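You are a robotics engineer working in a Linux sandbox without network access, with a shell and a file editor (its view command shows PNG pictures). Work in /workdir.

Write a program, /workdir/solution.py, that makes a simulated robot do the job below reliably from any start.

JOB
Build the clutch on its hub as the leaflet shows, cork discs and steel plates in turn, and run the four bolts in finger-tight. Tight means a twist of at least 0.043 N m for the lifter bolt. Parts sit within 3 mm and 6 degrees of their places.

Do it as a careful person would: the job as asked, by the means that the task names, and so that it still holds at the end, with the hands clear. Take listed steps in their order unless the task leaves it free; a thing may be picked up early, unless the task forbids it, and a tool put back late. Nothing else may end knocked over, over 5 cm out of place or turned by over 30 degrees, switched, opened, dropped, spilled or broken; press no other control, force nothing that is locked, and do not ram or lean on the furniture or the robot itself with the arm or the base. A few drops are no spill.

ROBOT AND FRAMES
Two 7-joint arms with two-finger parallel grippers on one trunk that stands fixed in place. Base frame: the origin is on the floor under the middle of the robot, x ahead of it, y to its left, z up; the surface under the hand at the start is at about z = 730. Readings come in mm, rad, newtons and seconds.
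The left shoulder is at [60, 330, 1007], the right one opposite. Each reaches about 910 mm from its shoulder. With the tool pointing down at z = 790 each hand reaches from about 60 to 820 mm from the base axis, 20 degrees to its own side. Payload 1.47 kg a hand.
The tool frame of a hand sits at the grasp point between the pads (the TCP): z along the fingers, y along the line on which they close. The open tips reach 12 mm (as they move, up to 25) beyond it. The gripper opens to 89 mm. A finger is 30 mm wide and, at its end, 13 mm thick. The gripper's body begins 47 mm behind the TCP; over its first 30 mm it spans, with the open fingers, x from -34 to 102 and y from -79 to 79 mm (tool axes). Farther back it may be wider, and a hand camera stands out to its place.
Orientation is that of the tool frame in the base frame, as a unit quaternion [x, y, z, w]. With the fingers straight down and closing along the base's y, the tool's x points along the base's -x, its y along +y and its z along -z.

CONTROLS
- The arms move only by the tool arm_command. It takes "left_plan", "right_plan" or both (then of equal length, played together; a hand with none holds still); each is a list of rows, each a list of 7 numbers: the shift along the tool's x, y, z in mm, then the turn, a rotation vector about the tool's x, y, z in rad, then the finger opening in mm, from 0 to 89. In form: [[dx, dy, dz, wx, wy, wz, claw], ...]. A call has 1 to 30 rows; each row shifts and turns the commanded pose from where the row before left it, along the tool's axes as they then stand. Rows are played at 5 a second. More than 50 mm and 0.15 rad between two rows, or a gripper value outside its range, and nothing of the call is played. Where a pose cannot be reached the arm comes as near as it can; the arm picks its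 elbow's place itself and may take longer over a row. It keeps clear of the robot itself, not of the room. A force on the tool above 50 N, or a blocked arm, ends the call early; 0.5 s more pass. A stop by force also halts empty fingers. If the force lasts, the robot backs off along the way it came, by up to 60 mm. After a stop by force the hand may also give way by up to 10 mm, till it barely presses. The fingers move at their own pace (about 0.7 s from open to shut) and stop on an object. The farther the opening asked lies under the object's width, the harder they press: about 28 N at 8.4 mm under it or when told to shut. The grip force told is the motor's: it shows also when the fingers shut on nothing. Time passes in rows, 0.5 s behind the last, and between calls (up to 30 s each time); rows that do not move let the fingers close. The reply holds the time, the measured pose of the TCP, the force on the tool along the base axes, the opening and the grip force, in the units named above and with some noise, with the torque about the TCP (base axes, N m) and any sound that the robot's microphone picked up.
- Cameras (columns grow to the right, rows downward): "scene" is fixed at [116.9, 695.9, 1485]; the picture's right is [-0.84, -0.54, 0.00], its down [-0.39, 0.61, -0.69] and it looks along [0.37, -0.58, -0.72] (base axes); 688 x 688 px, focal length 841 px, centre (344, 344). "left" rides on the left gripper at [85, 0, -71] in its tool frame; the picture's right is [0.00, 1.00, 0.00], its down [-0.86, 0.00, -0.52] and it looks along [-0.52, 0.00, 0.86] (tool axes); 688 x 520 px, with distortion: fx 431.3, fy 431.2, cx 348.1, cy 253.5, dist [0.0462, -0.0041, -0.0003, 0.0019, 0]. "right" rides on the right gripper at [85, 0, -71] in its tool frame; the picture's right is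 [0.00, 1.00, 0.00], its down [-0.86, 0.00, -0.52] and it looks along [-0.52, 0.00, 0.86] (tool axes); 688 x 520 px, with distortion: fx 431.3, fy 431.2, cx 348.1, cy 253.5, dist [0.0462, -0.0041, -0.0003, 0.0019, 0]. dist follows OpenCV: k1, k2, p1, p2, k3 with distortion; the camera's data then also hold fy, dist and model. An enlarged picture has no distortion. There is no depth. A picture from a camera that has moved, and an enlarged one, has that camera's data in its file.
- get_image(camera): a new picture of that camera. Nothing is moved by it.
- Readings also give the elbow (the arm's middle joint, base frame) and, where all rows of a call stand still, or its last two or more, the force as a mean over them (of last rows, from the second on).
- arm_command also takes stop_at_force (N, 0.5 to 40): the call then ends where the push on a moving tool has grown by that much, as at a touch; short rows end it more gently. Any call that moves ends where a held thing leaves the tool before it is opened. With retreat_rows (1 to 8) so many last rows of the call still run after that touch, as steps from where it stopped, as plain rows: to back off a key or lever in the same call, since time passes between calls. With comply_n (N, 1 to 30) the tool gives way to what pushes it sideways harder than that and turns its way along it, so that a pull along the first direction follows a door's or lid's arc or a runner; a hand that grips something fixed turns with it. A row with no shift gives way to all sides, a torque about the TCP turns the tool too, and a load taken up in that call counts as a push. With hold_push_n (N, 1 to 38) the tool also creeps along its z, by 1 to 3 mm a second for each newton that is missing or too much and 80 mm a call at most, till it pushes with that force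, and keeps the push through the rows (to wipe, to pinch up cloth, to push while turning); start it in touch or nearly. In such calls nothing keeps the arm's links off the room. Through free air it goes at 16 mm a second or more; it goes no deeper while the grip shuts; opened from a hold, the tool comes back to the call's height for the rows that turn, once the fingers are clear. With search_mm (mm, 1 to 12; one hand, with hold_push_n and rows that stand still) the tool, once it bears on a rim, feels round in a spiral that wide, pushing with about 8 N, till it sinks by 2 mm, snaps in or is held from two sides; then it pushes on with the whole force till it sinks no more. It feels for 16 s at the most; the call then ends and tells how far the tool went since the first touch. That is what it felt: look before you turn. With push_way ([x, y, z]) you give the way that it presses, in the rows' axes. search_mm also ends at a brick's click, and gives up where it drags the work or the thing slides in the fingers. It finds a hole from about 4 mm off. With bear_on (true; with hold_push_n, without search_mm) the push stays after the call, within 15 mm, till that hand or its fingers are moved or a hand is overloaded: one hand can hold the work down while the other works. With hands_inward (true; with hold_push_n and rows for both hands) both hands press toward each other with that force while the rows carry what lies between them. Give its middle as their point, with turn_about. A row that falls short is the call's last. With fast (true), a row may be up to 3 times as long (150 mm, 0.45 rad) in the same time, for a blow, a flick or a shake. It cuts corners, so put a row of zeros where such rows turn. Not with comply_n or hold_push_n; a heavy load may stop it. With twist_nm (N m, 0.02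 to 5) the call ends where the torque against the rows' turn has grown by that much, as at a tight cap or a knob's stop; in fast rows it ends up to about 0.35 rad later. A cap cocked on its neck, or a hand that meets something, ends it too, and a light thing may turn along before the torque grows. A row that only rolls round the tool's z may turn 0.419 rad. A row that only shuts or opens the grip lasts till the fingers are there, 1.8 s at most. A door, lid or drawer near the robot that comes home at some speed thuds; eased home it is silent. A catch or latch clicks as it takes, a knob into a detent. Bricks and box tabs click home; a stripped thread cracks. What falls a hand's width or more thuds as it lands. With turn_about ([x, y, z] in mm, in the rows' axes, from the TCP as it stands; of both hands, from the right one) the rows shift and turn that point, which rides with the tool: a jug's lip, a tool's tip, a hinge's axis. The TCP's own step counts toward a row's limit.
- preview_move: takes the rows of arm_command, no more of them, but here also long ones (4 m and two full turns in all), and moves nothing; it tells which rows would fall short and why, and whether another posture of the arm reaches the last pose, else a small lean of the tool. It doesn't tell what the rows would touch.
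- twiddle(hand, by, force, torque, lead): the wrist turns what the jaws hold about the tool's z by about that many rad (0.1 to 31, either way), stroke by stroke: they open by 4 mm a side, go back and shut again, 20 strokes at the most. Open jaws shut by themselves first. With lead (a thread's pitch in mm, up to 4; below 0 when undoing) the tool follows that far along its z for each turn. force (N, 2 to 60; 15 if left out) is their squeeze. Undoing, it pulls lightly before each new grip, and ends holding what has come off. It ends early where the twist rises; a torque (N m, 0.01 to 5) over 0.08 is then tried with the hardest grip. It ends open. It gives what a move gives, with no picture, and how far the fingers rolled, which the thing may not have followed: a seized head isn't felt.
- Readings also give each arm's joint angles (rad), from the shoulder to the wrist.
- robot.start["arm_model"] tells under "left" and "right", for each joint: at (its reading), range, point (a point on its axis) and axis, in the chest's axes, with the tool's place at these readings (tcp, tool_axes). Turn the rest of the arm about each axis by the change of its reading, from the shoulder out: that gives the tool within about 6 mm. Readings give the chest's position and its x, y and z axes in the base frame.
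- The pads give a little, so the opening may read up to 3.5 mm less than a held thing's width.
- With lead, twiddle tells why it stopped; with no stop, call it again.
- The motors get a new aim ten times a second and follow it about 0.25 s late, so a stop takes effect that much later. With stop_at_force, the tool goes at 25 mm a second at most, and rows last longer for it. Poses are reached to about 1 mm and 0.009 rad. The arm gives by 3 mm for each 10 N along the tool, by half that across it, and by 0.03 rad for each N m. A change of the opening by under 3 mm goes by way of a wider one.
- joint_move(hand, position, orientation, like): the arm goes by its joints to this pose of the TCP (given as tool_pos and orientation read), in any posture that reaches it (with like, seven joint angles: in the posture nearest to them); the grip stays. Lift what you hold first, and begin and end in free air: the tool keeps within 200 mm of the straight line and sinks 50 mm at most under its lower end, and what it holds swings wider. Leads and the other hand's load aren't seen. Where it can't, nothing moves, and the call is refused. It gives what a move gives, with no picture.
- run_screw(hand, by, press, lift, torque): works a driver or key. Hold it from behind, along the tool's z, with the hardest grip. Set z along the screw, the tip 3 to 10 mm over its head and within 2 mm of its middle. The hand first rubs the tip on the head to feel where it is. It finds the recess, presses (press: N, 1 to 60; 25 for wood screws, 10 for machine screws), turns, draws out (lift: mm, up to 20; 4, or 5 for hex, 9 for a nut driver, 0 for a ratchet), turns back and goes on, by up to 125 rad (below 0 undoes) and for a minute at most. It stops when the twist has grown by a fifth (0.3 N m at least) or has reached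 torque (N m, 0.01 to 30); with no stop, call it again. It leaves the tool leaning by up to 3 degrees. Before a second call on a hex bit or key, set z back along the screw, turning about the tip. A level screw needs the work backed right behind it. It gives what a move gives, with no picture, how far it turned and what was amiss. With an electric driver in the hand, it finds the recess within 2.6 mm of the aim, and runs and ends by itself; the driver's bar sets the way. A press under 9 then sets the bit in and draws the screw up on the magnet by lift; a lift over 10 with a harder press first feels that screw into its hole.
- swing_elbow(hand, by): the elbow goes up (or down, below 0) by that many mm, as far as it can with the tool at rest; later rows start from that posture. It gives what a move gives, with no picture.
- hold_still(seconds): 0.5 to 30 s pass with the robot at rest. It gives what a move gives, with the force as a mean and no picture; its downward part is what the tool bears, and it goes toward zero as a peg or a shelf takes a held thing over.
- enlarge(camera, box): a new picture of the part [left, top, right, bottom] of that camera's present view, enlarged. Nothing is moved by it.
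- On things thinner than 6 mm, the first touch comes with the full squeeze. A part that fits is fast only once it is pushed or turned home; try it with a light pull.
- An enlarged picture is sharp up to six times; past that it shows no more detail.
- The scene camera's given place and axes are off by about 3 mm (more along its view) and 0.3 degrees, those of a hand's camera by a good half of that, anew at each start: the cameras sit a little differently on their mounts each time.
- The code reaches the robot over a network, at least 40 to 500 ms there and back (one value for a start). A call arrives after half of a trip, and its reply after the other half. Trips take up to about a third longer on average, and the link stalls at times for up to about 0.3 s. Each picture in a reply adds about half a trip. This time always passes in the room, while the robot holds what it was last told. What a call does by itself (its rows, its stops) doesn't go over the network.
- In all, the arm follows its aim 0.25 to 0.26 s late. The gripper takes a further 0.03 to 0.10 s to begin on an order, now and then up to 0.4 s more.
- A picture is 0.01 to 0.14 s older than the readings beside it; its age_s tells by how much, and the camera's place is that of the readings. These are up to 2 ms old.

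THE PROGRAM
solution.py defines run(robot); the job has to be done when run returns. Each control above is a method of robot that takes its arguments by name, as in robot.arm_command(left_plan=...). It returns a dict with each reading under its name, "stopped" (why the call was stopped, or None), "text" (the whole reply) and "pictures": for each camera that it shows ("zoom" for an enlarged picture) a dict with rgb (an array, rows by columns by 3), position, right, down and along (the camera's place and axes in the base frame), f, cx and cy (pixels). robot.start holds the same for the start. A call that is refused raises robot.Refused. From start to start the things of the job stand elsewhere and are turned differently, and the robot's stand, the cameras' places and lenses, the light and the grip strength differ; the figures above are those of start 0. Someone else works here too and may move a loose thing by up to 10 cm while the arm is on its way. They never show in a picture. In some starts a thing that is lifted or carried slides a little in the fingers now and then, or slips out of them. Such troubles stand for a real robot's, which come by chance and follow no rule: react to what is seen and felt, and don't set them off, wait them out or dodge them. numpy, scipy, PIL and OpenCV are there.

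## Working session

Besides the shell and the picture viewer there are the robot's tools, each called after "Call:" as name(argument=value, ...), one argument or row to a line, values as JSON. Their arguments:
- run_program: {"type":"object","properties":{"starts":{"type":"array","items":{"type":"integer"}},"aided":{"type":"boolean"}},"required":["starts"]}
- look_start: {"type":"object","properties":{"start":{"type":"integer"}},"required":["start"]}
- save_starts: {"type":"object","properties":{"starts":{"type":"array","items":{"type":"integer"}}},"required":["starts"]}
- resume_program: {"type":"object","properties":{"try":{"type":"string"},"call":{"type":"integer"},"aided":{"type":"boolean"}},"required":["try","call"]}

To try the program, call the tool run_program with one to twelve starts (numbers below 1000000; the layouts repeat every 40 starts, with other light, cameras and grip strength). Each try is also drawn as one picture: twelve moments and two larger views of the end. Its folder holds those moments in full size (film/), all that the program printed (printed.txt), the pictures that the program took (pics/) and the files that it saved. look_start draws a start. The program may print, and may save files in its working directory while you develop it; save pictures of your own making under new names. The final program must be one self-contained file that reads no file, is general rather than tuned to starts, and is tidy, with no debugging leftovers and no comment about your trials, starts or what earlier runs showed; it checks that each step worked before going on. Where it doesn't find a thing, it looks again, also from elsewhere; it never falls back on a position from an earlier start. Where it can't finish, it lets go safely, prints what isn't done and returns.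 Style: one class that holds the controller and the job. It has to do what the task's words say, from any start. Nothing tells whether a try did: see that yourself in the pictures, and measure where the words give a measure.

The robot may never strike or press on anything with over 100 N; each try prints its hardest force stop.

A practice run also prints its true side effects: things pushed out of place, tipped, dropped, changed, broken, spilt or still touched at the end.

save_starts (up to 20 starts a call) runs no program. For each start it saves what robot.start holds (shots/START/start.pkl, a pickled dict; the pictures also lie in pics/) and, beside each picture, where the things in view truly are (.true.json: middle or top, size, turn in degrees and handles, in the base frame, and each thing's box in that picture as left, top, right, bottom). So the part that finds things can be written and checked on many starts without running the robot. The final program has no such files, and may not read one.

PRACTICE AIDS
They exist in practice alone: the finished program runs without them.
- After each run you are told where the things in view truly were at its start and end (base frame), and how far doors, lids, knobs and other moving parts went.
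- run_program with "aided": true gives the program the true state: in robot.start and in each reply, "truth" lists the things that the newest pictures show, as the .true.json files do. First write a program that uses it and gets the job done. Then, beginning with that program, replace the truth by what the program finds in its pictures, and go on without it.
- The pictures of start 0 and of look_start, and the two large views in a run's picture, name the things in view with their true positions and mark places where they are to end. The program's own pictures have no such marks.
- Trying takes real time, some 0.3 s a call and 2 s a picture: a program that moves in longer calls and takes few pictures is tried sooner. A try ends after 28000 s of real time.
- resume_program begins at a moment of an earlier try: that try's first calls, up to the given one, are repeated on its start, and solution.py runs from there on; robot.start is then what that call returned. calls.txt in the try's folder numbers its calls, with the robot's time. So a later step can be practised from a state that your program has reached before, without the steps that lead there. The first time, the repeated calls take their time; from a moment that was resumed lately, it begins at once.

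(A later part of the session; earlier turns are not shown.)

```bash
cd /workdir; cat src/c_fit.py src/c_hint.py
```

```text
# ------------------------------------------------------ pictures and fitting

def make_view(picture):
    """A picture without distortion, with the pose of its camera."""
    u, _, v = np.linalg.svd(np.array([picture["right"], picture["down"], picture["along"]]).T)
    rgb = np.asarray(picture["rgb"])
    return Record(rgb=rgb, pose=(np.array(picture["position"], float), u @ v), focal=picture["f"],
                  centre=np.array([picture["cx"], picture["cy"]]) - 0.5, blurred={},
                  free=np.ones(rgb.shape[:2], np.uint8))


def project(view, points):
    local = to_local(view.pose, points)
    return view.centre + view.focal * local[..., :2] / np.maximum(local[..., 2:], 1.0)


def on_level(view, pixels, z):
    """Where the rays through these pixels meet the height z."""
    flat = (np.asarray(pixels, float) - view.centre) / view.focal
    rays = np.concatenate([flat, np.ones_like(flat[..., :1])], -1) @ view.pose[1].T
    return view.pose[0] + rays * ((z - view.pose[0][2]) / np.minimum(rays[..., 2], -1e-3))[..., None]


def sample(image, pixels, border=cv2.BORDER_REPLICATE):
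    grid = np.asarray(pixels, np.float32)
    rows = grid.reshape(-1, grid.shape[-2] if grid.ndim > 2 else 1, 2)
    values = cv2.remap(image, rows, None, cv2.INTER_LINEAR, borderMode=border)
    return values.reshape(grid.shape[:-1] + image.shape[2:])


def in_sight(view, points):
    """Which points fall inside the picture and beside the fingers."""
    return sample(view.free, project(view, points), cv2.BORDER_CONSTANT) > 0


def log_image(view, blur=0.8):
    if blur not in view.blurred:
        smooth = cv2.GaussianBlur(view.rgb.astype(np.float32), (0, 0), blur)
        view.blurred[blur] = np.log(smooth + 25)
    return view.blurred[blur]


def behind_tubes(points, eye, tubes, skin=0.3):
    """Which points the tubes hide from the eye; a negative skin fattens the tubes."""
    way = eye - points
    rise = np.where(abs(way[:, 2]) < 1e-6, 1e-6, way[:, 2])
    hidden = np.zeros(len(points), bool)
    for x, y, inner, outer, bottom, top in tubes:
        ends = np.sort([(bottom + skin - points[:, 2]) / rise, (top - skin - points[:, 2]) / rise], 0)
        first, last = np.clip(ends, 0, 1)
        start, flat = points[:, :2] - (x, y), way[:, :2]
        nearest = np.clip(-(start * flat).sum(1) / ((flat ** 2).sum(1) + 1e-9), first, last)
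        near, *far = (norm(start + t[:, None] * flat) for t in (nearest, first, last))
        hidden |= (last > first) & (near < outer - skin) & (np.maximum(*far) > inner + skin)
    return hidden


def behind_things(points, view, things, skin=-0.8):
    hidden = np.zeros(len(points), bool)
    for thing in things:
        hidden |= behind_tubes(to_local(thing.pose, points), to_local(thing.pose, view.pose[0]),
                               SHAPES[thing.kind].tubes, skin)
    return hidden


def spring_envelope(eye):
    """The outline of a spring at any twist: its end coils and the flanks between them."""
    ends = SHAPES["spring"].edges
    sight, sideways = unit(eye - ends[:, :3]), unit(np.cross(ends[:, 3:6], eye - ends[:, :3]))
    sideways *= WIRE * np.sign(sideways[:, 2:] * ends[:, 9:10] + 1e-9)
    facing = sight[:, 2] * ends[:, 9]
    rims = np.c_[ends[:, :3] + sideways, ends[:, 3:6]][(facing > 0) | ((sight * ends[:, 6:9]).sum(1) > 0)]
    bore = np.c_[ends[:, :3] - sideways, ends[:, 3:6]][facing > 0.45]
    flanks = flank_lines(eye, 0, 0, 7.85, 2, 20) if norm(unit(eye - 11 * UP)[:2]) > 0.3 else rims[:0]
    return np.vstack([rims, bore, flanks])


def spring_coils(eye):
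    """Both sides of a spring's wire, where no other coil hides them."""
    middles, tangents = COIL[2::4], np.gradient(COIL, axis=0)[2::4]
    sideways = WIRE * unit(np.cross(tangents, eye - middles))
    points = np.vstack([middles + sideways, middles - sideways])
    sight = unit(eye - points)
    ahead = sight @ COIL.T - (sight * points).sum(1)[:, None]
    apart = (COIL ** 2).sum(1) - 2 * points @ COIL.T + (points ** 2).sum(1)[:, None] - ahead ** 2
    hidden = ((apart < (0.95 * WIRE) ** 2) & (ahead > 0)).any(1)
    return np.c_[points, np.tile(unit(tangents), (2, 1))][~hidden]


def flank_lines(eye, x, y, radius, bottom, top):
    across = unit(np.cross(UP, eye - [x, y, 0])) * radius
    return np.array([[*(side * across + [x, y, z]), *UP] for side in (-1, 1)
                     for z in np.arange(bottom, top + 0.1, 1.5)])


def outline(view, kind, pose, covers=(), round_only=False):
    """Places and tangents of the edges of a shape that the view shows."""
    model = SHAPES[kind]
    eye = to_local(pose, view.pose[0])
    if kind == "spring":
        edges = spring_envelope(eye) if round_only else spring_coils(eye)
    else:
        edges = model.edges[model.edges[:, 10] > 0] if round_only else model.edges
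        sight = unit(eye - edges[:, :3])
        edges = edges[(sight[:, 2] * edges[:, 9] > 0) | ((sight * edges[:, 6:9]).sum(1) > 0.1), :6]
        edges = np.vstack([edges] + [flank_lines(eye, *flank) for flank in model.flanks
                                     if abs(unit(eye - [*flank[:2], flank[4]])[2]) < 0.96])
        edges = edges[~behind_tubes(edges[:, :3], eye, model.tubes)]
    points, tangents = to_world(pose, edges[:, :3]), edges[:, 3:] @ pose[1].T
    if not len(points):
        return points, tangents
    seen = in_sight(view, points) & ~behind_things(points, view, covers)
    return points[seen], tangents[seen]


def edge_frames(view, points, tangents, origin):
    """Pixels, their normals, and how far each moves along its normal as the pose changes."""
    pixels = project(view, points)
    along = unit(project(view, points + 0.1 * tangents) - pixels)
    normals = np.c_[along[:, 1], -along[:, 0]]
    depth = to_local(view.pose, points)[:, 2:]
    slope = np.c_[view.focal * normals, -((pixels - view.centre) * normals).sum(1)] / depth
    slope = slope @ view.pose[1].T
    return pixels, normals, np.c_[slope, np.cross(points - origin, slope)]


def edge_profiles(view, pixels, normals, reach, step):
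    """Offsets along the normals, and the contrast found at each."""
    count = int(np.ceil(reach / step)) + 1
    offsets = np.arange(-count, count + 1) * step
    blur = 0.8 if step < 1.1 else 1.6 if step < 2.2 else 3.0
    values = sample(log_image(view, blur), pixels[:, None] + offsets[:, None] * normals[:, None])
    return offsets[1:-1], norm(values[:, 2:] - values[:, :-2]) * (blur + 0.5) / step


def edge_worth(contrast):
    return contrast ** 2 / (contrast ** 2 + 0.15 ** 2)


def nearest_edges(view, pixels, normals, reach):
    """Offset of the best edge near each pixel, and how much it can be trusted."""
    step = max(0.5, reach / 8)
    offsets, contrast = edge_profiles(view, pixels, normals, reach * 1.3, step)
    before, here, after = contrast[:, :-2], contrast[:, 1:-1], contrast[:, 2:]
    peaks = here * (here >= before) * (here >= after)
    best = (np.sqrt(peaks) * np.exp(-(offsets[1:-1] / reach) ** 2)).argmax(1)
    rows = np.arange(len(best))
    before, here, after = before[rows, best], here[rows, best], after[rows, best]
    shift = np.clip(0.5 * (before - after) / (before - 2 * here + after - 1e-6), -0.5, 0.5)
    return offsets[1 + best] + shift * step, edge_worth(peaks[rows, best])


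def moved(pose, change):
    return pose[0] + change[:3], turn(change[3:]) @ pose[1]


def change_between(start, end):
    return np.r_[end[0] - start[0], turn_of(end[1] @ start[1].T)]


def spread(across, upward, tilt, twist):
    """Covariance of a pose from deviations in mm and degrees."""
    return np.diag(np.r_[across, across, upward, np.radians([tilt, tilt, twist])] ** 2)


def pixels_per_mm(view, point):
    return view.focal / max(to_local(view.pose, point)[2], 20.0)


def search_pose(view, kind, pose, doubt, covers, round_only):
    """Random search, coarse to fine, for the pose whose edges lie on the most contrast."""
    random = np.random.default_rng(0)
    root = np.linalg.cholesky(doubt)
    for scale in (1.0, 0.4, 0.15):
        points, tangents = outline(view, kind, pose, covers, round_only)
        if len(points) < 12:
            break
        pixels, normals, slopes = edge_frames(view, points, tangents, pose[0])
        slopes = slopes @ root * scale
        reach = min(3 * norm(slopes).max(), 120)
        if reach < 2.5:
            break
        step = max(0.7, reach / 22)
        offsets, contrast = edge_profiles(view, pixels, normals, reach, step)
        worth = edge_worth(contrast) + 0.25 * np.minimum(contrast, 1)
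        worth[:, [0, -1]] = 0
        grid = np.mgrid[-3:3:41j, -3:3:41j].reshape(2, -1).T @ np.linalg.svd(slopes, False)[2][:2]
        trials, rows = np.vstack([grid, random.normal(size=(2000, 6))]), np.arange(len(points))
        for jitter in (0.3, 0.18, 0.1, 0.05, 0):
            columns = np.rint((trials @ slopes.T - offsets[0]) / step).astype(int)
            scores = worth[rows, np.clip(columns, 0, len(offsets) - 1)].mean(1)
            elite = trials[np.argsort(0.004 * (trials ** 2).sum(1) - scores)[:25]]
            trials = np.vstack([elite, np.repeat(elite, 24, 0) + jitter * random.normal(size=(600, 6))])
        pose = moved(pose, root @ elite[0] * scale)
    return pose


def polish_pose(view, kind, pose, prior, doubt, covers, round_only=False):
    """Robust least squares on the nearest edges; gives pose, covariance and share of edges met."""
    weight = np.linalg.inv(doubt)
    fine = 0.5 + 0.12 * pixels_per_mm(view, pose[0])
    for reach in fine * np.array([3.0, 2.2, 1.6, 1.6]):
        points, tangents = outline(view, kind, pose, covers, round_only)
        if len(points) < 12:
            return pose, doubt, 0.0
        pixels, normals, slopes = edge_frames(view, points, tangents, pose[0])
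        offsets, trust = nearest_edges(view, pixels, normals, reach)
        change, strayed = np.zeros(6), change_between(prior, pose)
        for _ in range(4):
            misses = offsets - slopes @ change
            weights = trust / (1 + (misses / (0.4 * reach)) ** 2) ** 2 / (1.5 * fine) ** 2
            system = slopes.T @ (slopes * weights[:, None]) + weight
            change = np.linalg.solve(system, slopes.T @ (weights * offsets) - weight @ strayed)
        pose = moved(pose, change)
    met = trust * np.exp(-0.5 * (misses / fine) ** 2)
    return pose, np.linalg.inv(system), met.sum() / max(len(met), 30)


def best_twist(view, kind, pose, covers):
    """The turn about a shape's own axis at which its edges fit best."""
    period = SHAPES[kind].period
    reach = 1 + 0.6 * pixels_per_mm(view, pose[0])
    best = (-1.0, pose)
    for angle in np.arange(24) * period / 24 - period / 2:
        trial = (pose[0], pose[1] @ about_z(angle))
        points, tangents = outline(view, kind, trial, covers)
        if len(points) >= 12:
            offsets, trust = nearest_edges(view, *edge_frames(view, points, tangents, pose[0])[:2], reach)
            score = (trust * np.exp(-(offsets / reach) ** 2)).mean()
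            if score > best[0]:
                best = (score, trial)
    return best[1]


def fit(view, kind, pose, doubt, covers=(), any_twist=False):
    """The thing of this kind that the view shows near a pose."""
    found = search_pose(view, kind, pose, doubt, covers, any_twist)
    if any_twist:
        found, rough, _ = polish_pose(view, kind, found, pose, doubt, covers, True)
        twisted = best_twist(view, kind, found, covers)
        pose, found = (pose[0], pose[1] @ found[1].T @ twisted[1]), twisted
        found = search_pose(view, kind, found, 2 * rough + spread(0.4, 0.6, 1, 1), covers, False)
    found, doubt, score = polish_pose(view, kind, found, pose, doubt, covers)
    return Record(kind=kind, pose=found, doubt=doubt, score=score)


# ------------------------------------------------------------------ finding
# The bench is mapped on a grid. A tint is the logarithm of red and of blue against green.

CELL = 2.0
GRID = np.moveaxis(np.mgrid[150:1000:CELL, -760:620:CELL], 0, -1)
TINTS = {"wood": (0.17, -0.25), "grey": (0.04, -0.06), "yellow": (0.22, -0.47), "green": (-0.16, -0.17),
         "blue": (-0.13, 0.17), "red": (0.55, -0.1)}


def disc(radius):
    size = 2 * int(radius / CELL) + 1
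    return cv2.getStructuringElement(cv2.MORPH_ELLIPSE, (size, size))


def opened(mask, radius):
    return cv2.morphologyEx(mask.astype(np.uint8), cv2.MORPH_OPEN, disc(radius)) > 0


def blobs(mask, least):
    """The rows and columns of each connected part of a mask that has at least so many cells."""
    count, labels, stats, _ = cv2.connectedComponentsWithStats(mask.astype(np.uint8))
    return [np.nonzero(labels == label) for label in range(1, count) if stats[label, 4] >= least]


def tints(image):
    return image[..., [0, 2]] - image[..., [1]]


def plan_of(view, z):
    """A view laid on the grid at a height: its colours, the cells it shows, and which surface each seems to be."""
    pixels = project(view, np.dstack([GRID, np.full(GRID.shape[:2], z)]))
    image, shown = sample(log_image(view), pixels), sample(view.free, pixels, cv2.BORDER_CONSTANT) > 0
    tint = tints(image)
    woody = shown & (norm(tint - TINTS["wood"]) < 0.13)
    if woody.sum() > 500:
        tint += TINTS["wood"] - np.median(tint[woody], 0)
    labels = np.argmin([norm(tint - reference) for reference in TINTS.values()], 0)
    return Record(image=image, shown=shown, **{name: shown & (labels == k) for k, name in enumerate(TINTS)})


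def edge_field(plan):
    """How strong an edge runs through each cell, with twice its direction as the phase."""
    dx, dy = (cv2.Sobel(plan.image, cv2.CV_32F, a, b) / 4 for a, b in ((0, 1), (1, 0)))
    field = ((dx + 1j * dy) ** 2).sum(-1)
    return field / (abs(field) + 0.15 ** 2) * cv2.erode(plan.shown.astype(np.uint8), disc(CELL))


def on_circles(values, radii, width, waves=0):
    """For each cell, the mean of the values on circles round it, weighted by a wave along them."""
    offsets = np.add.outer(np.arange(-34, 35), 1j * np.arange(-34, 35)) * CELL
    band = sum(np.exp(-0.5 * ((abs(offsets) - radius) / width) ** 2) / radius for radius in radii)
    kernel = band / band.sum() * np.exp(1j * waves * np.angle(offsets))
    return sum(cv2.filter2D(np.float32(part(values)), -1, np.float32(part(kernel))) for part in (np.real, np.imag))


def round_hints(view):
    """Middles of what may be plates (two smooth circles) or cork discs (a reddish band), most likely first."""
    level = TABLE + 12
    plan = plan_of(view, level)
    field, redness = edge_field(plan), tints(plan.image) @ np.float32([1, 0.5])
    band = np.minimum(cv2.morphologyEx(cv2.blur(redness, (2, 2)), cv2.MORPH_TOPHAT, disc(10)) / 0.14, 1) * plan.shown
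    response = np.max([on_circles(field, (40.4, 51), 1.6, 2), on_circles(field, (31, 54.5), 1.6, 2),
                       on_circles(band, (45.5,), 2) - on_circles(band, (33, 58), 2)], 0)
    peaks = np.nonzero((response > 0.28) & (response >= cv2.dilate(response, disc(6))))
    log('round', np.c_[GRID[peaks], 100 * response[peaks]].round().astype(int).tolist())  #D
    return [np.r_[cell, level] for cell in GRID[peaks][np.argsort(-response[peaks])]]


def small_hints(view, things):
    """Places where a small patch differs in tint from all round it and none of these things explains it."""
    scale = pixels_per_mm(view, on_level(view, view.centre, TABLE))
    shrink = min(1.0, 1.3 / scale)
    tint = cv2.resize(tints(log_image(view)), None, fx=shrink, fy=shrink, interpolation=cv2.INTER_AREA)
    coded = np.uint8(np.clip(tint * 150 + 128, 0, 255))
    ground = np.dstack([cv2.medianBlur(coded[..., k].copy(), int(27 * scale * shrink) * 2 + 1) for k in (0, 1)])
    ground = (ground - 128.0) / 150
    odd = norm(tint - ground) > 0.14
    pixels = (np.argwhere(odd)[:, ::-1] + 0.5) / shrink - 0.5
    floor = on_level(view, pixels, TABLE)
    odd[odd] = in_sight(view, floor) & ~behind_things(floor, view, things, -3)
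    odd = cv2.morphologyEx(odd.astype(np.uint8), cv2.MORPH_OPEN, np.ones((2, 2)))
    hints = []
    for cells in blobs(cv2.morphologyEx(odd, cv2.MORPH_CLOSE, np.ones((3, 3))), 30 * (scale * shrink) ** 2):
        points = on_level(view, (np.c_[cells[::-1]] + 0.5) / shrink - 0.5, TABLE + 13)
        hints.append(Record(point=points.mean(0), size=2 * norm(points - points.mean(0)).max(), tint=tint[cells].mean(0),
                            area=len(points) / (scale * shrink) ** 2, ground=ground[cells].mean(0)))
    return hints
```

```bash
cd /workdir; cat src/d_hand.py src/e_room.py
```

```text
# ------------------------------------------------------------- hand and arm

CAMERA_WAY = unit([-0.5175, 0, 0.8557])
MOUNT = (np.array([85.0, 0, -71]), np.array([[0, 1, 0], np.cross(CAMERA_WAY, [0, 1, 0]), CAMERA_WAY]).T)
FRAME = np.array([688, 520])
LENS_FOCAL, LENS_CENTRE = 431.3, np.array([348.1, 253.5])
WIDE_OPEN = 89.0


def tip_reach(opening):
    """How far the finger tips stand beyond the tool's origin."""
    return np.sqrt(52.7 ** 2 - (opening / 2 - 9.5) ** 2) - 27.3


def hand_boxes(opening, shut=None):
    """Boxes (low corner, high corner) that the hand fills as it shuts; in its tool frame, fingers first."""
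    shut = opening if shut is None else shut
    half, tip = opening / 2, max(tip_reach(opening), tip_reach(shut))
    finger = [((-15.5, shut / 2, tip - 57), (15.5, half + 9.5, tip)),
              ((-15.5, shut / 2, tip - 57), (15.5, half + 12.8, tip - 4)),
              ((-16, half, -95), (16, 44 + 0.82 * half, tip - 35 - half / 2))]
    mirrored = [((x0, -y1, z0), (x1, -y0, z1)) for (x0, y0, z0), (x1, y1, z1) in finger]
    body = [((-38, -52, -160), (38, 52, -46)), ((30, -16, -102), (109, 16, -60)),
            ((-58, -25, -122), (-30, 25, -80)), ((-48, -48, -290), (48, 48, -160))]
    return np.array([box for pair in zip(finger, mirrored) for box in pair] + body, float)


def box_corners(boxes):
    return np.stack([boxes[..., corner, [0, 1, 2]] for corner in product((0, 1), repeat=3)], -2)


def finger_outline(opening):
    """Places and tangents of the fingers' outline as the hand camera sees it."""
    half, tip = opening / 2, tip_reach(opening)
    rows = []
    for side in (-1, 1):
        rows += [(x, side * half, tip - 1.2, 1, 0, 0) for x in np.arange(-10, 10.1, 1.5)]
        rows += [(-15, side * half, tip - z, 0, 0, 1) for z in np.arange(6, 26, 1.5)]
        rows += [(16, side * (half + 6.8), tip - z, 0, 0, 1) for z in np.arange(5, 17, 1.5)]
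        rows += [(15.03, side * (half + y), tip - 1.38, 0, 1, 0) for y in np.arange(3, 6.1, 0.4)]
    rows = np.array(rows)
    return rows[:, :3], rows[:, 3:]


def mount_from_fingers(views, opening):
    """The pose of a hand camera in its tool frame that puts the fingers where these views show them."""
    points, tangents = finger_outline(opening)
    shift = np.zeros(3)
    for search in (2.5, 0.5, 0):
        found = []
        for view in views:
            view.pose = (MOUNT[0] + shift, MOUNT[1])
            seen = in_sight(view, points)
            pixels, normals, slopes = edge_frames(view, points[seen], tangents[seen], 0)
            found.append((view, pixels, normals, -slopes[:, :3]))
        slopes = np.vstack([item[3] for item in found])
        if search:
            reach = 9 * search * norm(slopes).max() / 3
            profiles = [edge_profiles(*item[:3], reach, reach / 40) for item in found]
            offsets, worth = profiles[0][0], np.minimum(np.vstack([p[1] for p in profiles]), 1)
            trials = np.random.default_rng(0).normal(size=(20000, 3)) * search
            columns = np.rint((trials @ slopes.T - offsets[0]) / (reach / 40)).astype(int)
            scores = worth[np.arange(len(worth)), np.clip(columns, 0, len(offsets) - 1)].mean(1)
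            shift = shift + trials[scores.argmax()]
        else:
            offsets, trust = np.hstack([nearest_edges(*item[:3], 4.0) for item in found])
            shift = shift + np.linalg.lstsq(slopes * trust[:, None], offsets * trust, rcond=None)[0]
    return MOUNT[0] + shift, MOUNT[1]


def arm_chain(model, angles):
    """Points and axes of the joints, and the tool's pose, for these joint angles."""
    origin, axes = model.chest, np.eye(3)
    points, ways = [], []
    for way, point, angle in zip(model.axes, model.points, angles - model.at):
        points.append(axes @ point + origin)
        ways.append(axes @ way)
        step = turn(way * angle)
        origin, axes = origin + axes @ (point - step @ point), axes @ step
    return np.array(points), np.array(ways), compose((origin, axes), model.tool)


def arm_angles(model, pose, lean=0.0):
    """Joint angles for a tool pose with the elbow up and leaning inward by so many mm, or None."""
    wrist = pose[0] - 247 * pose[1][:, 2] - model.shoulder
    if norm(wrist) > 720:
        return None
    bearing = heading(wrist)
    inward = spoke(bearing + 90) * model.side
    angles = np.array([model.side * np.radians(bearing), 0.2, 0, 1.7, 0, 1.5, 0])
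    left = arm_chain(model, angles)[2][1].T @ pose[1]
    angles[6] = model.side * np.arctan2(left[1, 0] - left[0, 1], left[0, 0] + left[1, 1])
    for leaning in (False, True) if lean else (False,):
        for _ in range(30):
            points, ways, tool = arm_chain(model, angles)
            if leaning:
                row = np.r_[np.cross(ways[:3], points[3] - points[:3]) @ inward, 0, 0, 0, 0]
                off = lean - (points[3] - model.shoulder) @ inward
            else:
                row, off = np.eye(7)[2] * 200, -200 * angles[2]
            miss = np.r_[pose[0] - tool[0], 200 * turn_of(pose[1] @ tool[1].T), off]
            if norm(miss) < 0.05:
                break
            slopes = np.vstack([np.cross(ways, tool[0] - points).T, 200 * ways.T, row])
            step = np.linalg.solve(slopes.T @ slopes + 9 * np.eye(7), slopes.T @ miss)
            angles = angles + step * min(1, 0.4 / abs(step).max())
    angles[6] = wrap(angles[6], 2 * np.pi)
    inside = (angles > model.limits[:, 0] + 0.1) & (angles < model.limits[:, 1] - 0.1)
    return angles if norm(miss[:6]) < 0.3 and inside.all() and angles[3] > 0.6 else None


def forearm_edge(points, ways):
    """The least y of the right forearm, whose motor stands out sideways at the elbow."""
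    along = unit(points[4] - points[3])
    return min((points[3] - 120 * ways[3])[1] - 32, (points[3] + 100 * along - 100 * ways[3])[1] - 45)


# ------------------------------------------------------------ room and grips
# Obstacles are rows of x, y, z and a radius.

def surface(model):
    """Points spread over a shape, a few mm apart."""
    points = [model.edges[:, :3]]
    for x, y, inner, outer, bottom, top in model.tubes:
        for radius in np.linspace(inner, outer, int((outer - inner) / 6) + 2):
            levels = int((top - bottom) / 6) + 2 if radius in (inner, outer) else 2
            ring = circle(radius, max(6, int(radius * 1.8)), (x, y))[0]
            points += [ring + z * UP for z in np.linspace(bottom, top, levels)]
    points = np.vstack(points)
    return points[np.unique(np.rint(points / [2, 2, 1]), axis=0, return_index=True)[1]]


SURFACES = {kind: surface(model) for kind, model in SHAPES.items()}


def skin(thing):
    return to_world(thing.pose, SURFACES[thing.kind])


def middle(thing):
    return to_world(thing.pose, UP * SHAPES[thing.kind].height / 2)


def balls(points, radius):
    return np.c_[points, np.full(len(points), radius)]


def box_gaps(boxes, points, radii):
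    """For each box, how far the nearest ball is from it; below zero if one is inside."""
    if not len(points):
        return np.full(len(boxes), 99.0)
    outside = np.maximum(boxes[:, None, 0] - points, points - boxes[:, None, 1])
    return (norm(np.maximum(outside, 0)) + np.minimum(outside.max(2), 0) - radii).min(1)


def ball_gap(first, second):
    if not len(first) or not len(second):
        return 99.0
    return (cdist(first[:, :3], second[:, :3]) - first[:, 3:] - second[:, 3]).min()


def arm_balls(points):
    """Balls that fill an arm from the elbow to the wrist."""
    return balls(np.vstack([np.linspace(points[3], points[4], 7), np.linspace(points[4], points[6], 3)[1:]]), 55)


def hand_axes(yaw, lean):
    """Tool axes; a positive lean raises the camera, and at yaw 180 the camera is ahead."""
    return about_z(yaw) @ about_y(lean) @ FINGERS_DOWN


def make_grip(thing, frame, yaw, lean, point, below, width, cost, across=None, play=7.0, squeeze=None, least=None):
    """A grip on a point, with the fingers reaching so far below it along the frame's z.

    The point lies so far across the pads from their middle; left out, it lies over their lowest corner.
    """
    axes, slant = frame @ hand_axes(yaw, lean), np.radians(abs(lean))
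    if across is None:
        across = np.sign(lean) * min(below / (2 * np.sin(slant) + 1e-9) - 16, 0)
        back = (below - (16 - abs(across)) * np.sin(slant)) / np.cos(slant)
    else:
        back = below * np.cos(slant)
    pose = (point - axes @ [across, 0, tip_reach(width) - back], axes)
    return Record(local=compose(inverse(thing.pose), pose), way=frame[:, 2], width=width, cost=cost,
                  opening=width + play, claw=0.0 if squeeze is None else width - squeeze,
                  point=to_local(thing.pose, point), below=below, least=below - 1.2 if least is None else least,
                  floored=False)


def lies_flat(thing):
    return degrees_between(thing.pose[1][:, 2], UP) < 1.6 and thing.pose[0][2] < RIB_TOP - 3


def rim_grips(thing):
    """Pinches across the rim of a disc or plate with the corners of the fingers."""
    rims = {"cork": [(0, 40.1, 57, 0), (15, 40.1, 51, 1)], "steel": [(15, 40.1, 51.1, 0), (0, 37.3, 51.1, 2)]}
    half, flat = SHAPES[thing.kind].height / 2, lies_flat(thing)
    for first, inner, outer, cost in rims[thing.kind]:
        for angle in range(first, 360, 30):
            point = to_world(thing.pose, spoke(float(angle)) * (inner + outer) / 2 + half * UP)
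            free = min(point[2] - half - level for level in (TABLE - 9, *LEVELS) if point[2] - half > level - 1.5)
            for side, lean, beyond in product((-90, 90), (45, 30), (0,) if flat else (2.2, 0.4)):
                penalty = (lean < 45) * (0.5 if beyond > 1 else 3) + (beyond < 1) * 4 + np.clip(3.5 - free, 0, 3.5)
                grip = make_grip(thing, thing.pose[1], angle + side, lean, point, half + beyond, outer - inner,
                                 cost + penalty, squeeze=6, least=half + (0.7 if beyond > 1 else -0.9))
                grip.floored = flat
                yield grip


def plate_grips(thing):
    """Pinches across the raised rim of the pressure plate."""
    for angle, side, (rank, lean) in product(range(0, 360, 15), (-90, 90), enumerate((30, 45))):
        point = to_world(thing.pose, spoke(float(angle)) * 41 + 9.5 * UP)
        yield make_grip(thing, thing.pose[1], angle + side, lean, point, 4.0, 23.7, rank, least=1.5)


def star_grips(thing):
    """Grips over two sides of the star plate, or over two opposite lobes."""
    point = to_world(thing.pose, 2.5 * UP)
    for yaw in range(0, 360, 90):
        yield make_grip(thing, thing.pose[1], yaw, 0, point, 2.0, 46.4, 0, play=8)
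        yield make_grip(thing, thing.pose[1], yaw + 45, 0, point, 2.0, 59.6, 1, play=8)
        yield make_grip(thing, thing.pose[1], yaw + 45, 30, point, 2.5, 59.6, 2, play=8)


def standing_grips(thing):
    """Grips on the upper end of a spring that stands, or on the flats of a bolt's head."""
    spring = thing.kind == "spring"
    frame, point = (np.eye(3), middle(thing) + 5 * UP) if spring else (thing.pose[1], to_world(thing.pose, 18.5 * UP))
    below, width = (7, 16) if spring else (3.5, 10.5)
    for yaw in range(0, 360, 15):
        askew = 0 if spring else abs(wrap(yaw - 30, 60)) / 15
        for lean, cost in ((30, 0), (15, 1), (42, 2), (0, 3)) if spring else ((15, 0), (0, 1), (30, 1), (42, 3)):
            yield make_grip(thing, frame, yaw, lean, point, below, width, cost + askew, play=9)
        for lean, across in ((0, -10), (0, 10), (-10, -10), (10, 10)):
            yield make_grip(thing, frame, yaw, lean, point, min(below, 4.5), width, 4 + askew, across, play=9)


def lying_grips(thing):
    """Grips from behind on a spring or bolt that lies, such that it can be stood on end."""
    axis = thing.pose[1][:, 2]
    if thing.kind == "spring":
        ends, width = [(middle(thing) + 4 * way, way) for way in (axis, -axis)], 16
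    else:
        ends, width = [(to_world(thing.pose, 13.6 * UP), axis)], 14
    for (point, way), (lean, cost) in product(ends, ((60, 0), (52, 1), (45, 2.5), (-28, 4), (35, 5))):
        yield make_grip(thing, np.eye(3), heading(way) + 180 * (lean < 0), lean, point, 5, width, cost, play=9, least=3)


def stands(thing):
    return abs(thing.pose[1][2, 2]) > 0.8


def grips_on(thing):
    if thing.kind == "bolt" and thing.pose[1][2, 2] < -0.8:
        return []
    makers = {"cork": rim_grips, "steel": rim_grips, "gold": plate_grips, "star": star_grips}
    return list(makers.get(thing.kind, standing_grips if stands(thing) else lying_grips)(thing))
```

```bash
cd /workdir; cat src/m_core.py src/n_travel.py
```

```text
# ------------------------------------------------------------------ the job

class Clutch:
    """Drives the robot and builds the clutch."""

    def __init__(self, robot):
        self.robot = robot
        self.state = dict(robot.start)
        self.arms = {hand: self.read_arm(hand) for hand in HANDS}
        self.aim = {hand: self.measured(hand) for hand in HANDS}
        self.claw = {hand: self.opening(hand) for hand in HANDS}
        self.mount = {hand: MOUNT for hand in HANDS}
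        self.bench_edge = -487.0
        self.leaflet = np.zeros((0, 4))
        self.hub = None
        self.loose, self.built = [], []
        self.load = dict.fromkeys(HANDS)

    # -------------------------------------------------------------- readings

    def read_arm(self, hand):
        model = self.state["arm_model"][hand]
        chest, points = np.array(self.state["chest position"], float), np.array(model["point"], float)
        return Record(chest=chest, points=points, axes=unit(model["axis"]), at=np.array(model["at"]),
                      limits=np.array(model["range"]), shoulder=chest + points[0],
                      tool=(np.array(model["tcp"]), np.array(model["tool_axes"]).T),
                      side=1 if hand == "right" else -1)

    def call(self, control, **arguments):
        reply = getattr(self.robot, control)(**arguments)
        self.state.update(reply)
        return reply

    def measured(self, hand):
        return (np.array(self.state[hand + "_tool_pos"], float),
                Rotation.from_quat(self.state[hand + "_orientation"]).as_matrix())

    def opening(self, hand):
        return float(np.clip(self.state[hand + "_opening"], 0, WIDE_OPEN))

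    def tool(self, hand):
        """Best guess of the tool's pose: the reading and the aim each err by about as much."""
        change = change_between(self.aim[hand], self.measured(hand))
        return moved(self.aim[hand], change * (0.55 if norm(change[:3]) < 3 else 1))

    # ---------------------------------------------------------------- motion

    def play(self, hand, rows, **options):
        """Plays rows; tells whether they ran to their end."""
        rows = [[float(value) for value in row] for row in rows]
        reply = self.call("arm_command", **{hand + "_plan": rows}, **options)
        for row in rows:
            self.aim[hand] = compose(self.aim[hand], (row[:3], turn(row[3:6])))
        gave_way = "hold_push_n" in options or "comply_n" in options
        if reply["stopped"] or gave_way or norm(self.aim[hand][0] - self.measured(hand)[0]) > 8:
            self.aim[hand] = self.measured(hand)
        return not reply["stopped"]

    def slide(self, hand, pose, step=20.0, **options):
        """Moves the tool along a straight line, so many mm a row."""
        start = self.aim[hand]
        change = change_between(start, pose)
        count = int(max(1, np.ceil(norm(change[:3]) / step), np.ceil(norm(change[3:]) / 0.12)))
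        poses = [moved(start, change * k / count) for k in range(count + 1)]
        steps = [compose(inverse(a), b) for a, b in zip(poses, poses[1:])]
        rows = [[*shift, *turn_of(axes), self.claw[hand]] for shift, axes in steps]
        return all(self.play(hand, rows[k:k + 30], **options) for k in range(0, count, 30))

    def shift(self, hand, offset, step=20.0, **options):
        return self.slide(hand, (self.aim[hand][0] + offset, self.aim[hand][1]), step, **options)

    def set_claw(self, hand, opening, rows=1):
        self.claw[hand] = float(np.clip(opening, 0, WIDE_OPEN))
        self.play(hand, [[0, 0, 0, 0, 0, 0, self.claw[hand]]] * rows)

    def press(self, hand, force, way=-UP, rows=5, **options):
        """Creeps on along a way until the tool pushes with a force."""
        self.play(hand, [[0, 0, 0, 0, 0, 0, self.claw[hand]]] * rows, hold_push_n=force,
                  push_way=(way @ self.aim[hand][1]).tolist(), **options)

    def posture(self, hand, pose):
        """Joint angles that reach a pose and keep the arm off the wall, or None."""
        for lean in (0, 25, 50, 80):
            angles = arm_angles(self.arms[hand], pose, lean)
            if angles is None or hand == "left":
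                return angles
            if forearm_edge(*arm_chain(self.arms[hand], angles)[:2]) > self.bench_edge:
                return angles
        return None

    def swing_to(self, hand, pose, angles, splits=3):
        """A move by the joints, split up if it is refused; tells whether it got there."""
        try:
            reply = self.call("joint_move", hand=hand, position=pose[0].tolist(), like=angles.tolist(),
                              orientation=Rotation.from_matrix(pose[1]).as_quat().tolist())
        except self.robot.Refused as refusal:
            log('REFUSED', refusal)  #D
            between = 0.6 * self.joints(hand) + 0.4 * angles
            return (splits > 0 and self.swing_to(hand, arm_chain(self.arms[hand], between)[2], between, splits - 1)
                    and self.swing_to(hand, pose, angles, splits - 1))
        arrived = not reply["stopped"] and norm(self.measured(hand)[0] - pose[0]) < 6
        self.aim[hand] = pose if arrived else self.measured(hand)
        return arrived

    # -------------------------------------------------------------- pictures

    def picture(self, hand, box=(0, 0, *FRAME)):
        reply = self.call("enlarge", camera=hand, box=[int(side) for side in box])
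        view = make_view(reply["pictures"]["zoom"])
        view.hand, view.tool = hand, self.tool(hand)
        view.pose = compose(view.tool, self.mount[hand])
        return view

    def look(self, hand, points=None, margin=8.0):
        """A picture, enlarged to these points and a margin in mm, with the fingers masked out."""
        box = (0, 0, *FRAME)
        if points is not None:
            local = to_local(compose(self.tool(hand), self.mount[hand]), np.atleast_2d(points))
            depth = np.maximum(local[:, 2:], 30)
            pixels, pad = LENS_CENTRE + LENS_FOCAL * local[:, :2] / depth, LENS_FOCAL * margin / depth
            low, high = (np.clip(corner, 0, FRAME) for corner in ((pixels - pad).min(0), (pixels + pad).max(0)))
            size = FRAME * min(1, max(*((high - low) / FRAME), 0.17))
            corner = np.clip((low + high - size) / 2, 0, FRAME - size)
            box = (*corner, *(corner + size))
        view = self.picture(hand, box)
        for block in hand_boxes(self.opening(hand))[:6]:
            corners = project(view, to_world(view.tool, box_corners(block + [[-0.5], [0.5]])))
            cv2.fillConvexPoly(view.free, cv2.convexHull(np.rint(corners).astype(np.int32)), 0)
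        return view

    def calibrate(self, hand):
        """Finds where the camera really sits on its hand, from the open fingers in its picture."""
        views = [self.picture(hand, (left, 248, left + 360, 520)) for left in (0, 328)]
        self.mount[hand] = mount_from_fingers(views, WIDE_OPEN - 0.1)

    # ---------------------------------------------------------------- travel

    def joints(self, hand):
        return np.array(self.state[hand + "_joint angles"], float)

    def obstacles(self, hand, ignore=()):
        """All that a hand must keep clear of, the other arm included."""
        other = HANDS[1 - HANDS.index(hand)]
        points, _, tool = arm_chain(self.arms[other], self.joints(other))
        others_hand = to_world(tool, [(0, 0, -20), (0, -35, -70), (0, 35, -70), (55, 0, -80), (0, 0, -140)])
        things = [thing for thing in [self.hub, *self.built, *self.loose]
                  if thing is not None and not any(thing is item for item in ignore)]
        return np.vstack([balls(skin(thing), 0) for thing in things]
                         + [self.leaflet, arm_balls(points) + [0, 0, 0, 20], balls(others_hand, 70)])

    def room(self, pose, obstacles, opening, shut=None):
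        """The least clearance of a hand at this pose; its body needs more than its fingers."""
        boxes = hand_boxes(opening, shut)
        local = to_local(pose, obstacles[:, :3])
        near = norm(local - [20, 0, -120]) < 200 + obstacles[:, 3]
        corners = to_world(pose, box_corners(boxes))
        gaps = np.minimum(box_gaps(boxes, local[near], obstacles[near, 3]),
                          corners[..., 1].min(1) - self.bench_edge + 14)
        return min(gaps[:4].min(), gaps[4:6].min() - 2, gaps[6:].min() - 5, corners[4:, :, 2].min() - RIB_TOP - 4)

    def arm_room(self, hand, angles, obstacles):
        points, ways, _ = arm_chain(self.arms[hand], angles)
        links = arm_balls(points)
        gap = min(ball_gap(links, obstacles[obstacles[:, 2] > TABLE + 45]), links[:, 2].min() - TABLE - 85)
        if hand == "right":
            gap = min(gap, forearm_edge(points, ways) - self.bench_edge + 5, links[:, 1].min() - 50 - self.bench_edge)
        return gap

    def strain(self, hand, pose, obstacles):
        """How awkward a pose is for an arm, or None where the arm cannot take it."""
        angles = self.posture(hand, pose)
        if angles is None or self.arm_room(hand, angles, obstacles) < 0:
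            return None
        return (max(0, abs(angles[6]) - 1.6) + max(0, abs(angles[4]) - 1.0) + 8 * max(0, 0.4 - abs(angles[5]))
                + 4 * max(0, 1.0 - angles[3]) + 3 * max(0, angles[3] - 2.7) + 2 * abs(angles[2]))

    def load_points(self, hand, pose):
        load = self.load[hand]
        return to_world(compose(pose, load.held), SURFACES[load.kind][::5]) if load else np.zeros((0, 3))

    def lowest(self, hand, pose):
        corners = to_world(pose, box_corners(hand_boxes(self.opening(hand)))).reshape(-1, 3)
        return np.vstack([corners, self.load_points(hand, pose)])[:, 2].min()

    def lifted(self, hand, pose):
        return pose[0] + UP * max(0, CRUISE - self.lowest(hand, pose)), pose[1]

    def path_is_clear(self, hand, start, end, obstacles):
        """Whether a move by the joints draws away from all that is near and meets nothing."""
        first, last = (arm_chain(self.arms[hand], angles)[2] for angles in (start, end))
        change = change_between(first, last)
        upright = norm(change[:2]) < 8 and norm(change[3:]) < 0.1 and abs(end - start).max() < 0.6
        length = max(norm(change[:3]) + 100 * norm(change[3:]), 150 * abs(end - start).max())
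        shares = np.linspace(0, 1, int(length / 18) + 3)
        rooms, heights = [], []
        for share in shares:
            angles = start + share * (end - start)
            pose = arm_chain(self.arms[hand], angles)[2]
            carried = self.load_points(hand, pose)
            gaps = [self.room(pose, obstacles, self.opening(hand)), self.arm_room(hand, angles, obstacles) + 12]
            if len(carried):
                near = obstacles[norm(obstacles[:, :3] - carried.mean(0)) < 80 + obstacles[:, 3]]
                gaps += [ball_gap(balls(carried, 0), near), carried[:, 1].min() - self.bench_edge + 14]
            rooms.append(min(gaps))
            heights.append(self.lowest(hand, pose))

        def keeps(values, enough, slope):
            ramps = np.minimum(values[0] + slope * length * shares, values[-1] + slope * length * (1 - shares))
            return (values >= np.minimum(enough, ramps - 2)).all()

        if upright:
            return keeps(rooms, 2, 0)
        return keeps(rooms, 10, 0.1) and keeps(heights, TABLE + 50, 0.6)

    def rest_pose(self, hand):
        return np.array([430, 330 if hand == "left" else self.bench_edge + 170, 960.0]), hand_axes(180, 0)

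    def travel(self, hand, pose, ignore=()):
        """Takes the tool to a pose by a clear route; tells whether it got there."""
        obstacles = self.obstacles(hand, ignore)
        high, over, rest = self.lifted(hand, self.aim[hand]), self.lifted(hand, pose), self.rest_pose(hand)
        halfway = ((high[0] + over[0]) / 2 + [-40, 0, 80], rest[1])
        for route in ([pose], [over, pose], [high, pose], [high, over, pose], [high, halfway, over, pose],
                      [high, rest, over, pose]):
            stops = [self.aim[hand]] + route
            route = [b for a, b in zip(stops, route) if b is pose or norm(change_between(a, b)) > 1e-3]
            postures = [self.joints(hand)] + [self.posture(hand, stop) for stop in route]
            if all(angles is not None for angles in postures) and all(
                    self.path_is_clear(hand, a, b, obstacles) for a, b in zip(postures, postures[1:])):
                log('travel', hand, len(route), pose[0], np.degrees(postures[-1]).round())  #D
                if all(self.swing_to(hand, stop, angles) for stop, angles in zip(route, postures[1:])):
                    return True
                break
        log('NO TRAVEL', hand, pose[0], pose[1][:, 2], pose[1][:, 0])  #D
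        return False

    def rest(self, hand):
        pose = self.rest_pose(hand)
        if norm(self.aim[hand][0] - pose[0]) > 10 and not self.travel(hand, pose):
            self.shift(hand, self.lifted(hand, self.aim[hand])[0] - self.aim[hand][0] + 20 * UP, stop_at_force=15)
            self.travel(hand, pose)

    def make_way_for(self, hand):
        self.rest(HANDS[1 - HANDS.index(hand)])

    def hands_for(self, point):
        return HANDS if point[1] > 0 else HANDS[::-1]

    def view_from(self, hand, point, distance, slopes=(90, 75, 62), bearings=range(0, 360, 45), ignore=()):
        """Takes a camera to where it sees a point from one of these elevations and bearings."""
        self.make_way_for(hand)
        obstacles, choices = self.obstacles(hand, ignore), []
        for (rank, slope), bearing in product(enumerate(slopes), bearings):
            eye = point + distance * (spoke(float(bearing)) * np.cos(np.radians(slope)) + UP * np.sin(np.radians(slope)))
            for roll in range(0, 360, 30) if slope < 89 or bearing == bearings[0] else ():
                camera = swing(-UP, point - eye) @ about_z(roll) @ about_x(180 - 9)
                pose = compose((eye, camera), inverse(self.mount[hand]))
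                if degrees_between(pose[1][:, 2], -UP) < 78 and self.lowest(hand, pose) > TABLE + 45:
                    strain = self.strain(hand, pose, obstacles)
                    if strain is not None:
                        away = abs(self.posture(hand, pose) - self.joints(hand)).max()
                        choices.append((strain + 2.5 * rank + 0.5 * away, pose))
        poses = (pose for _, pose in sorted(choices, key=itemgetter(0))
                 if self.room(pose, obstacles, self.opening(hand)) > 12)
        return any(self.travel(hand, pose) for pose in islice(poses, 4))
```

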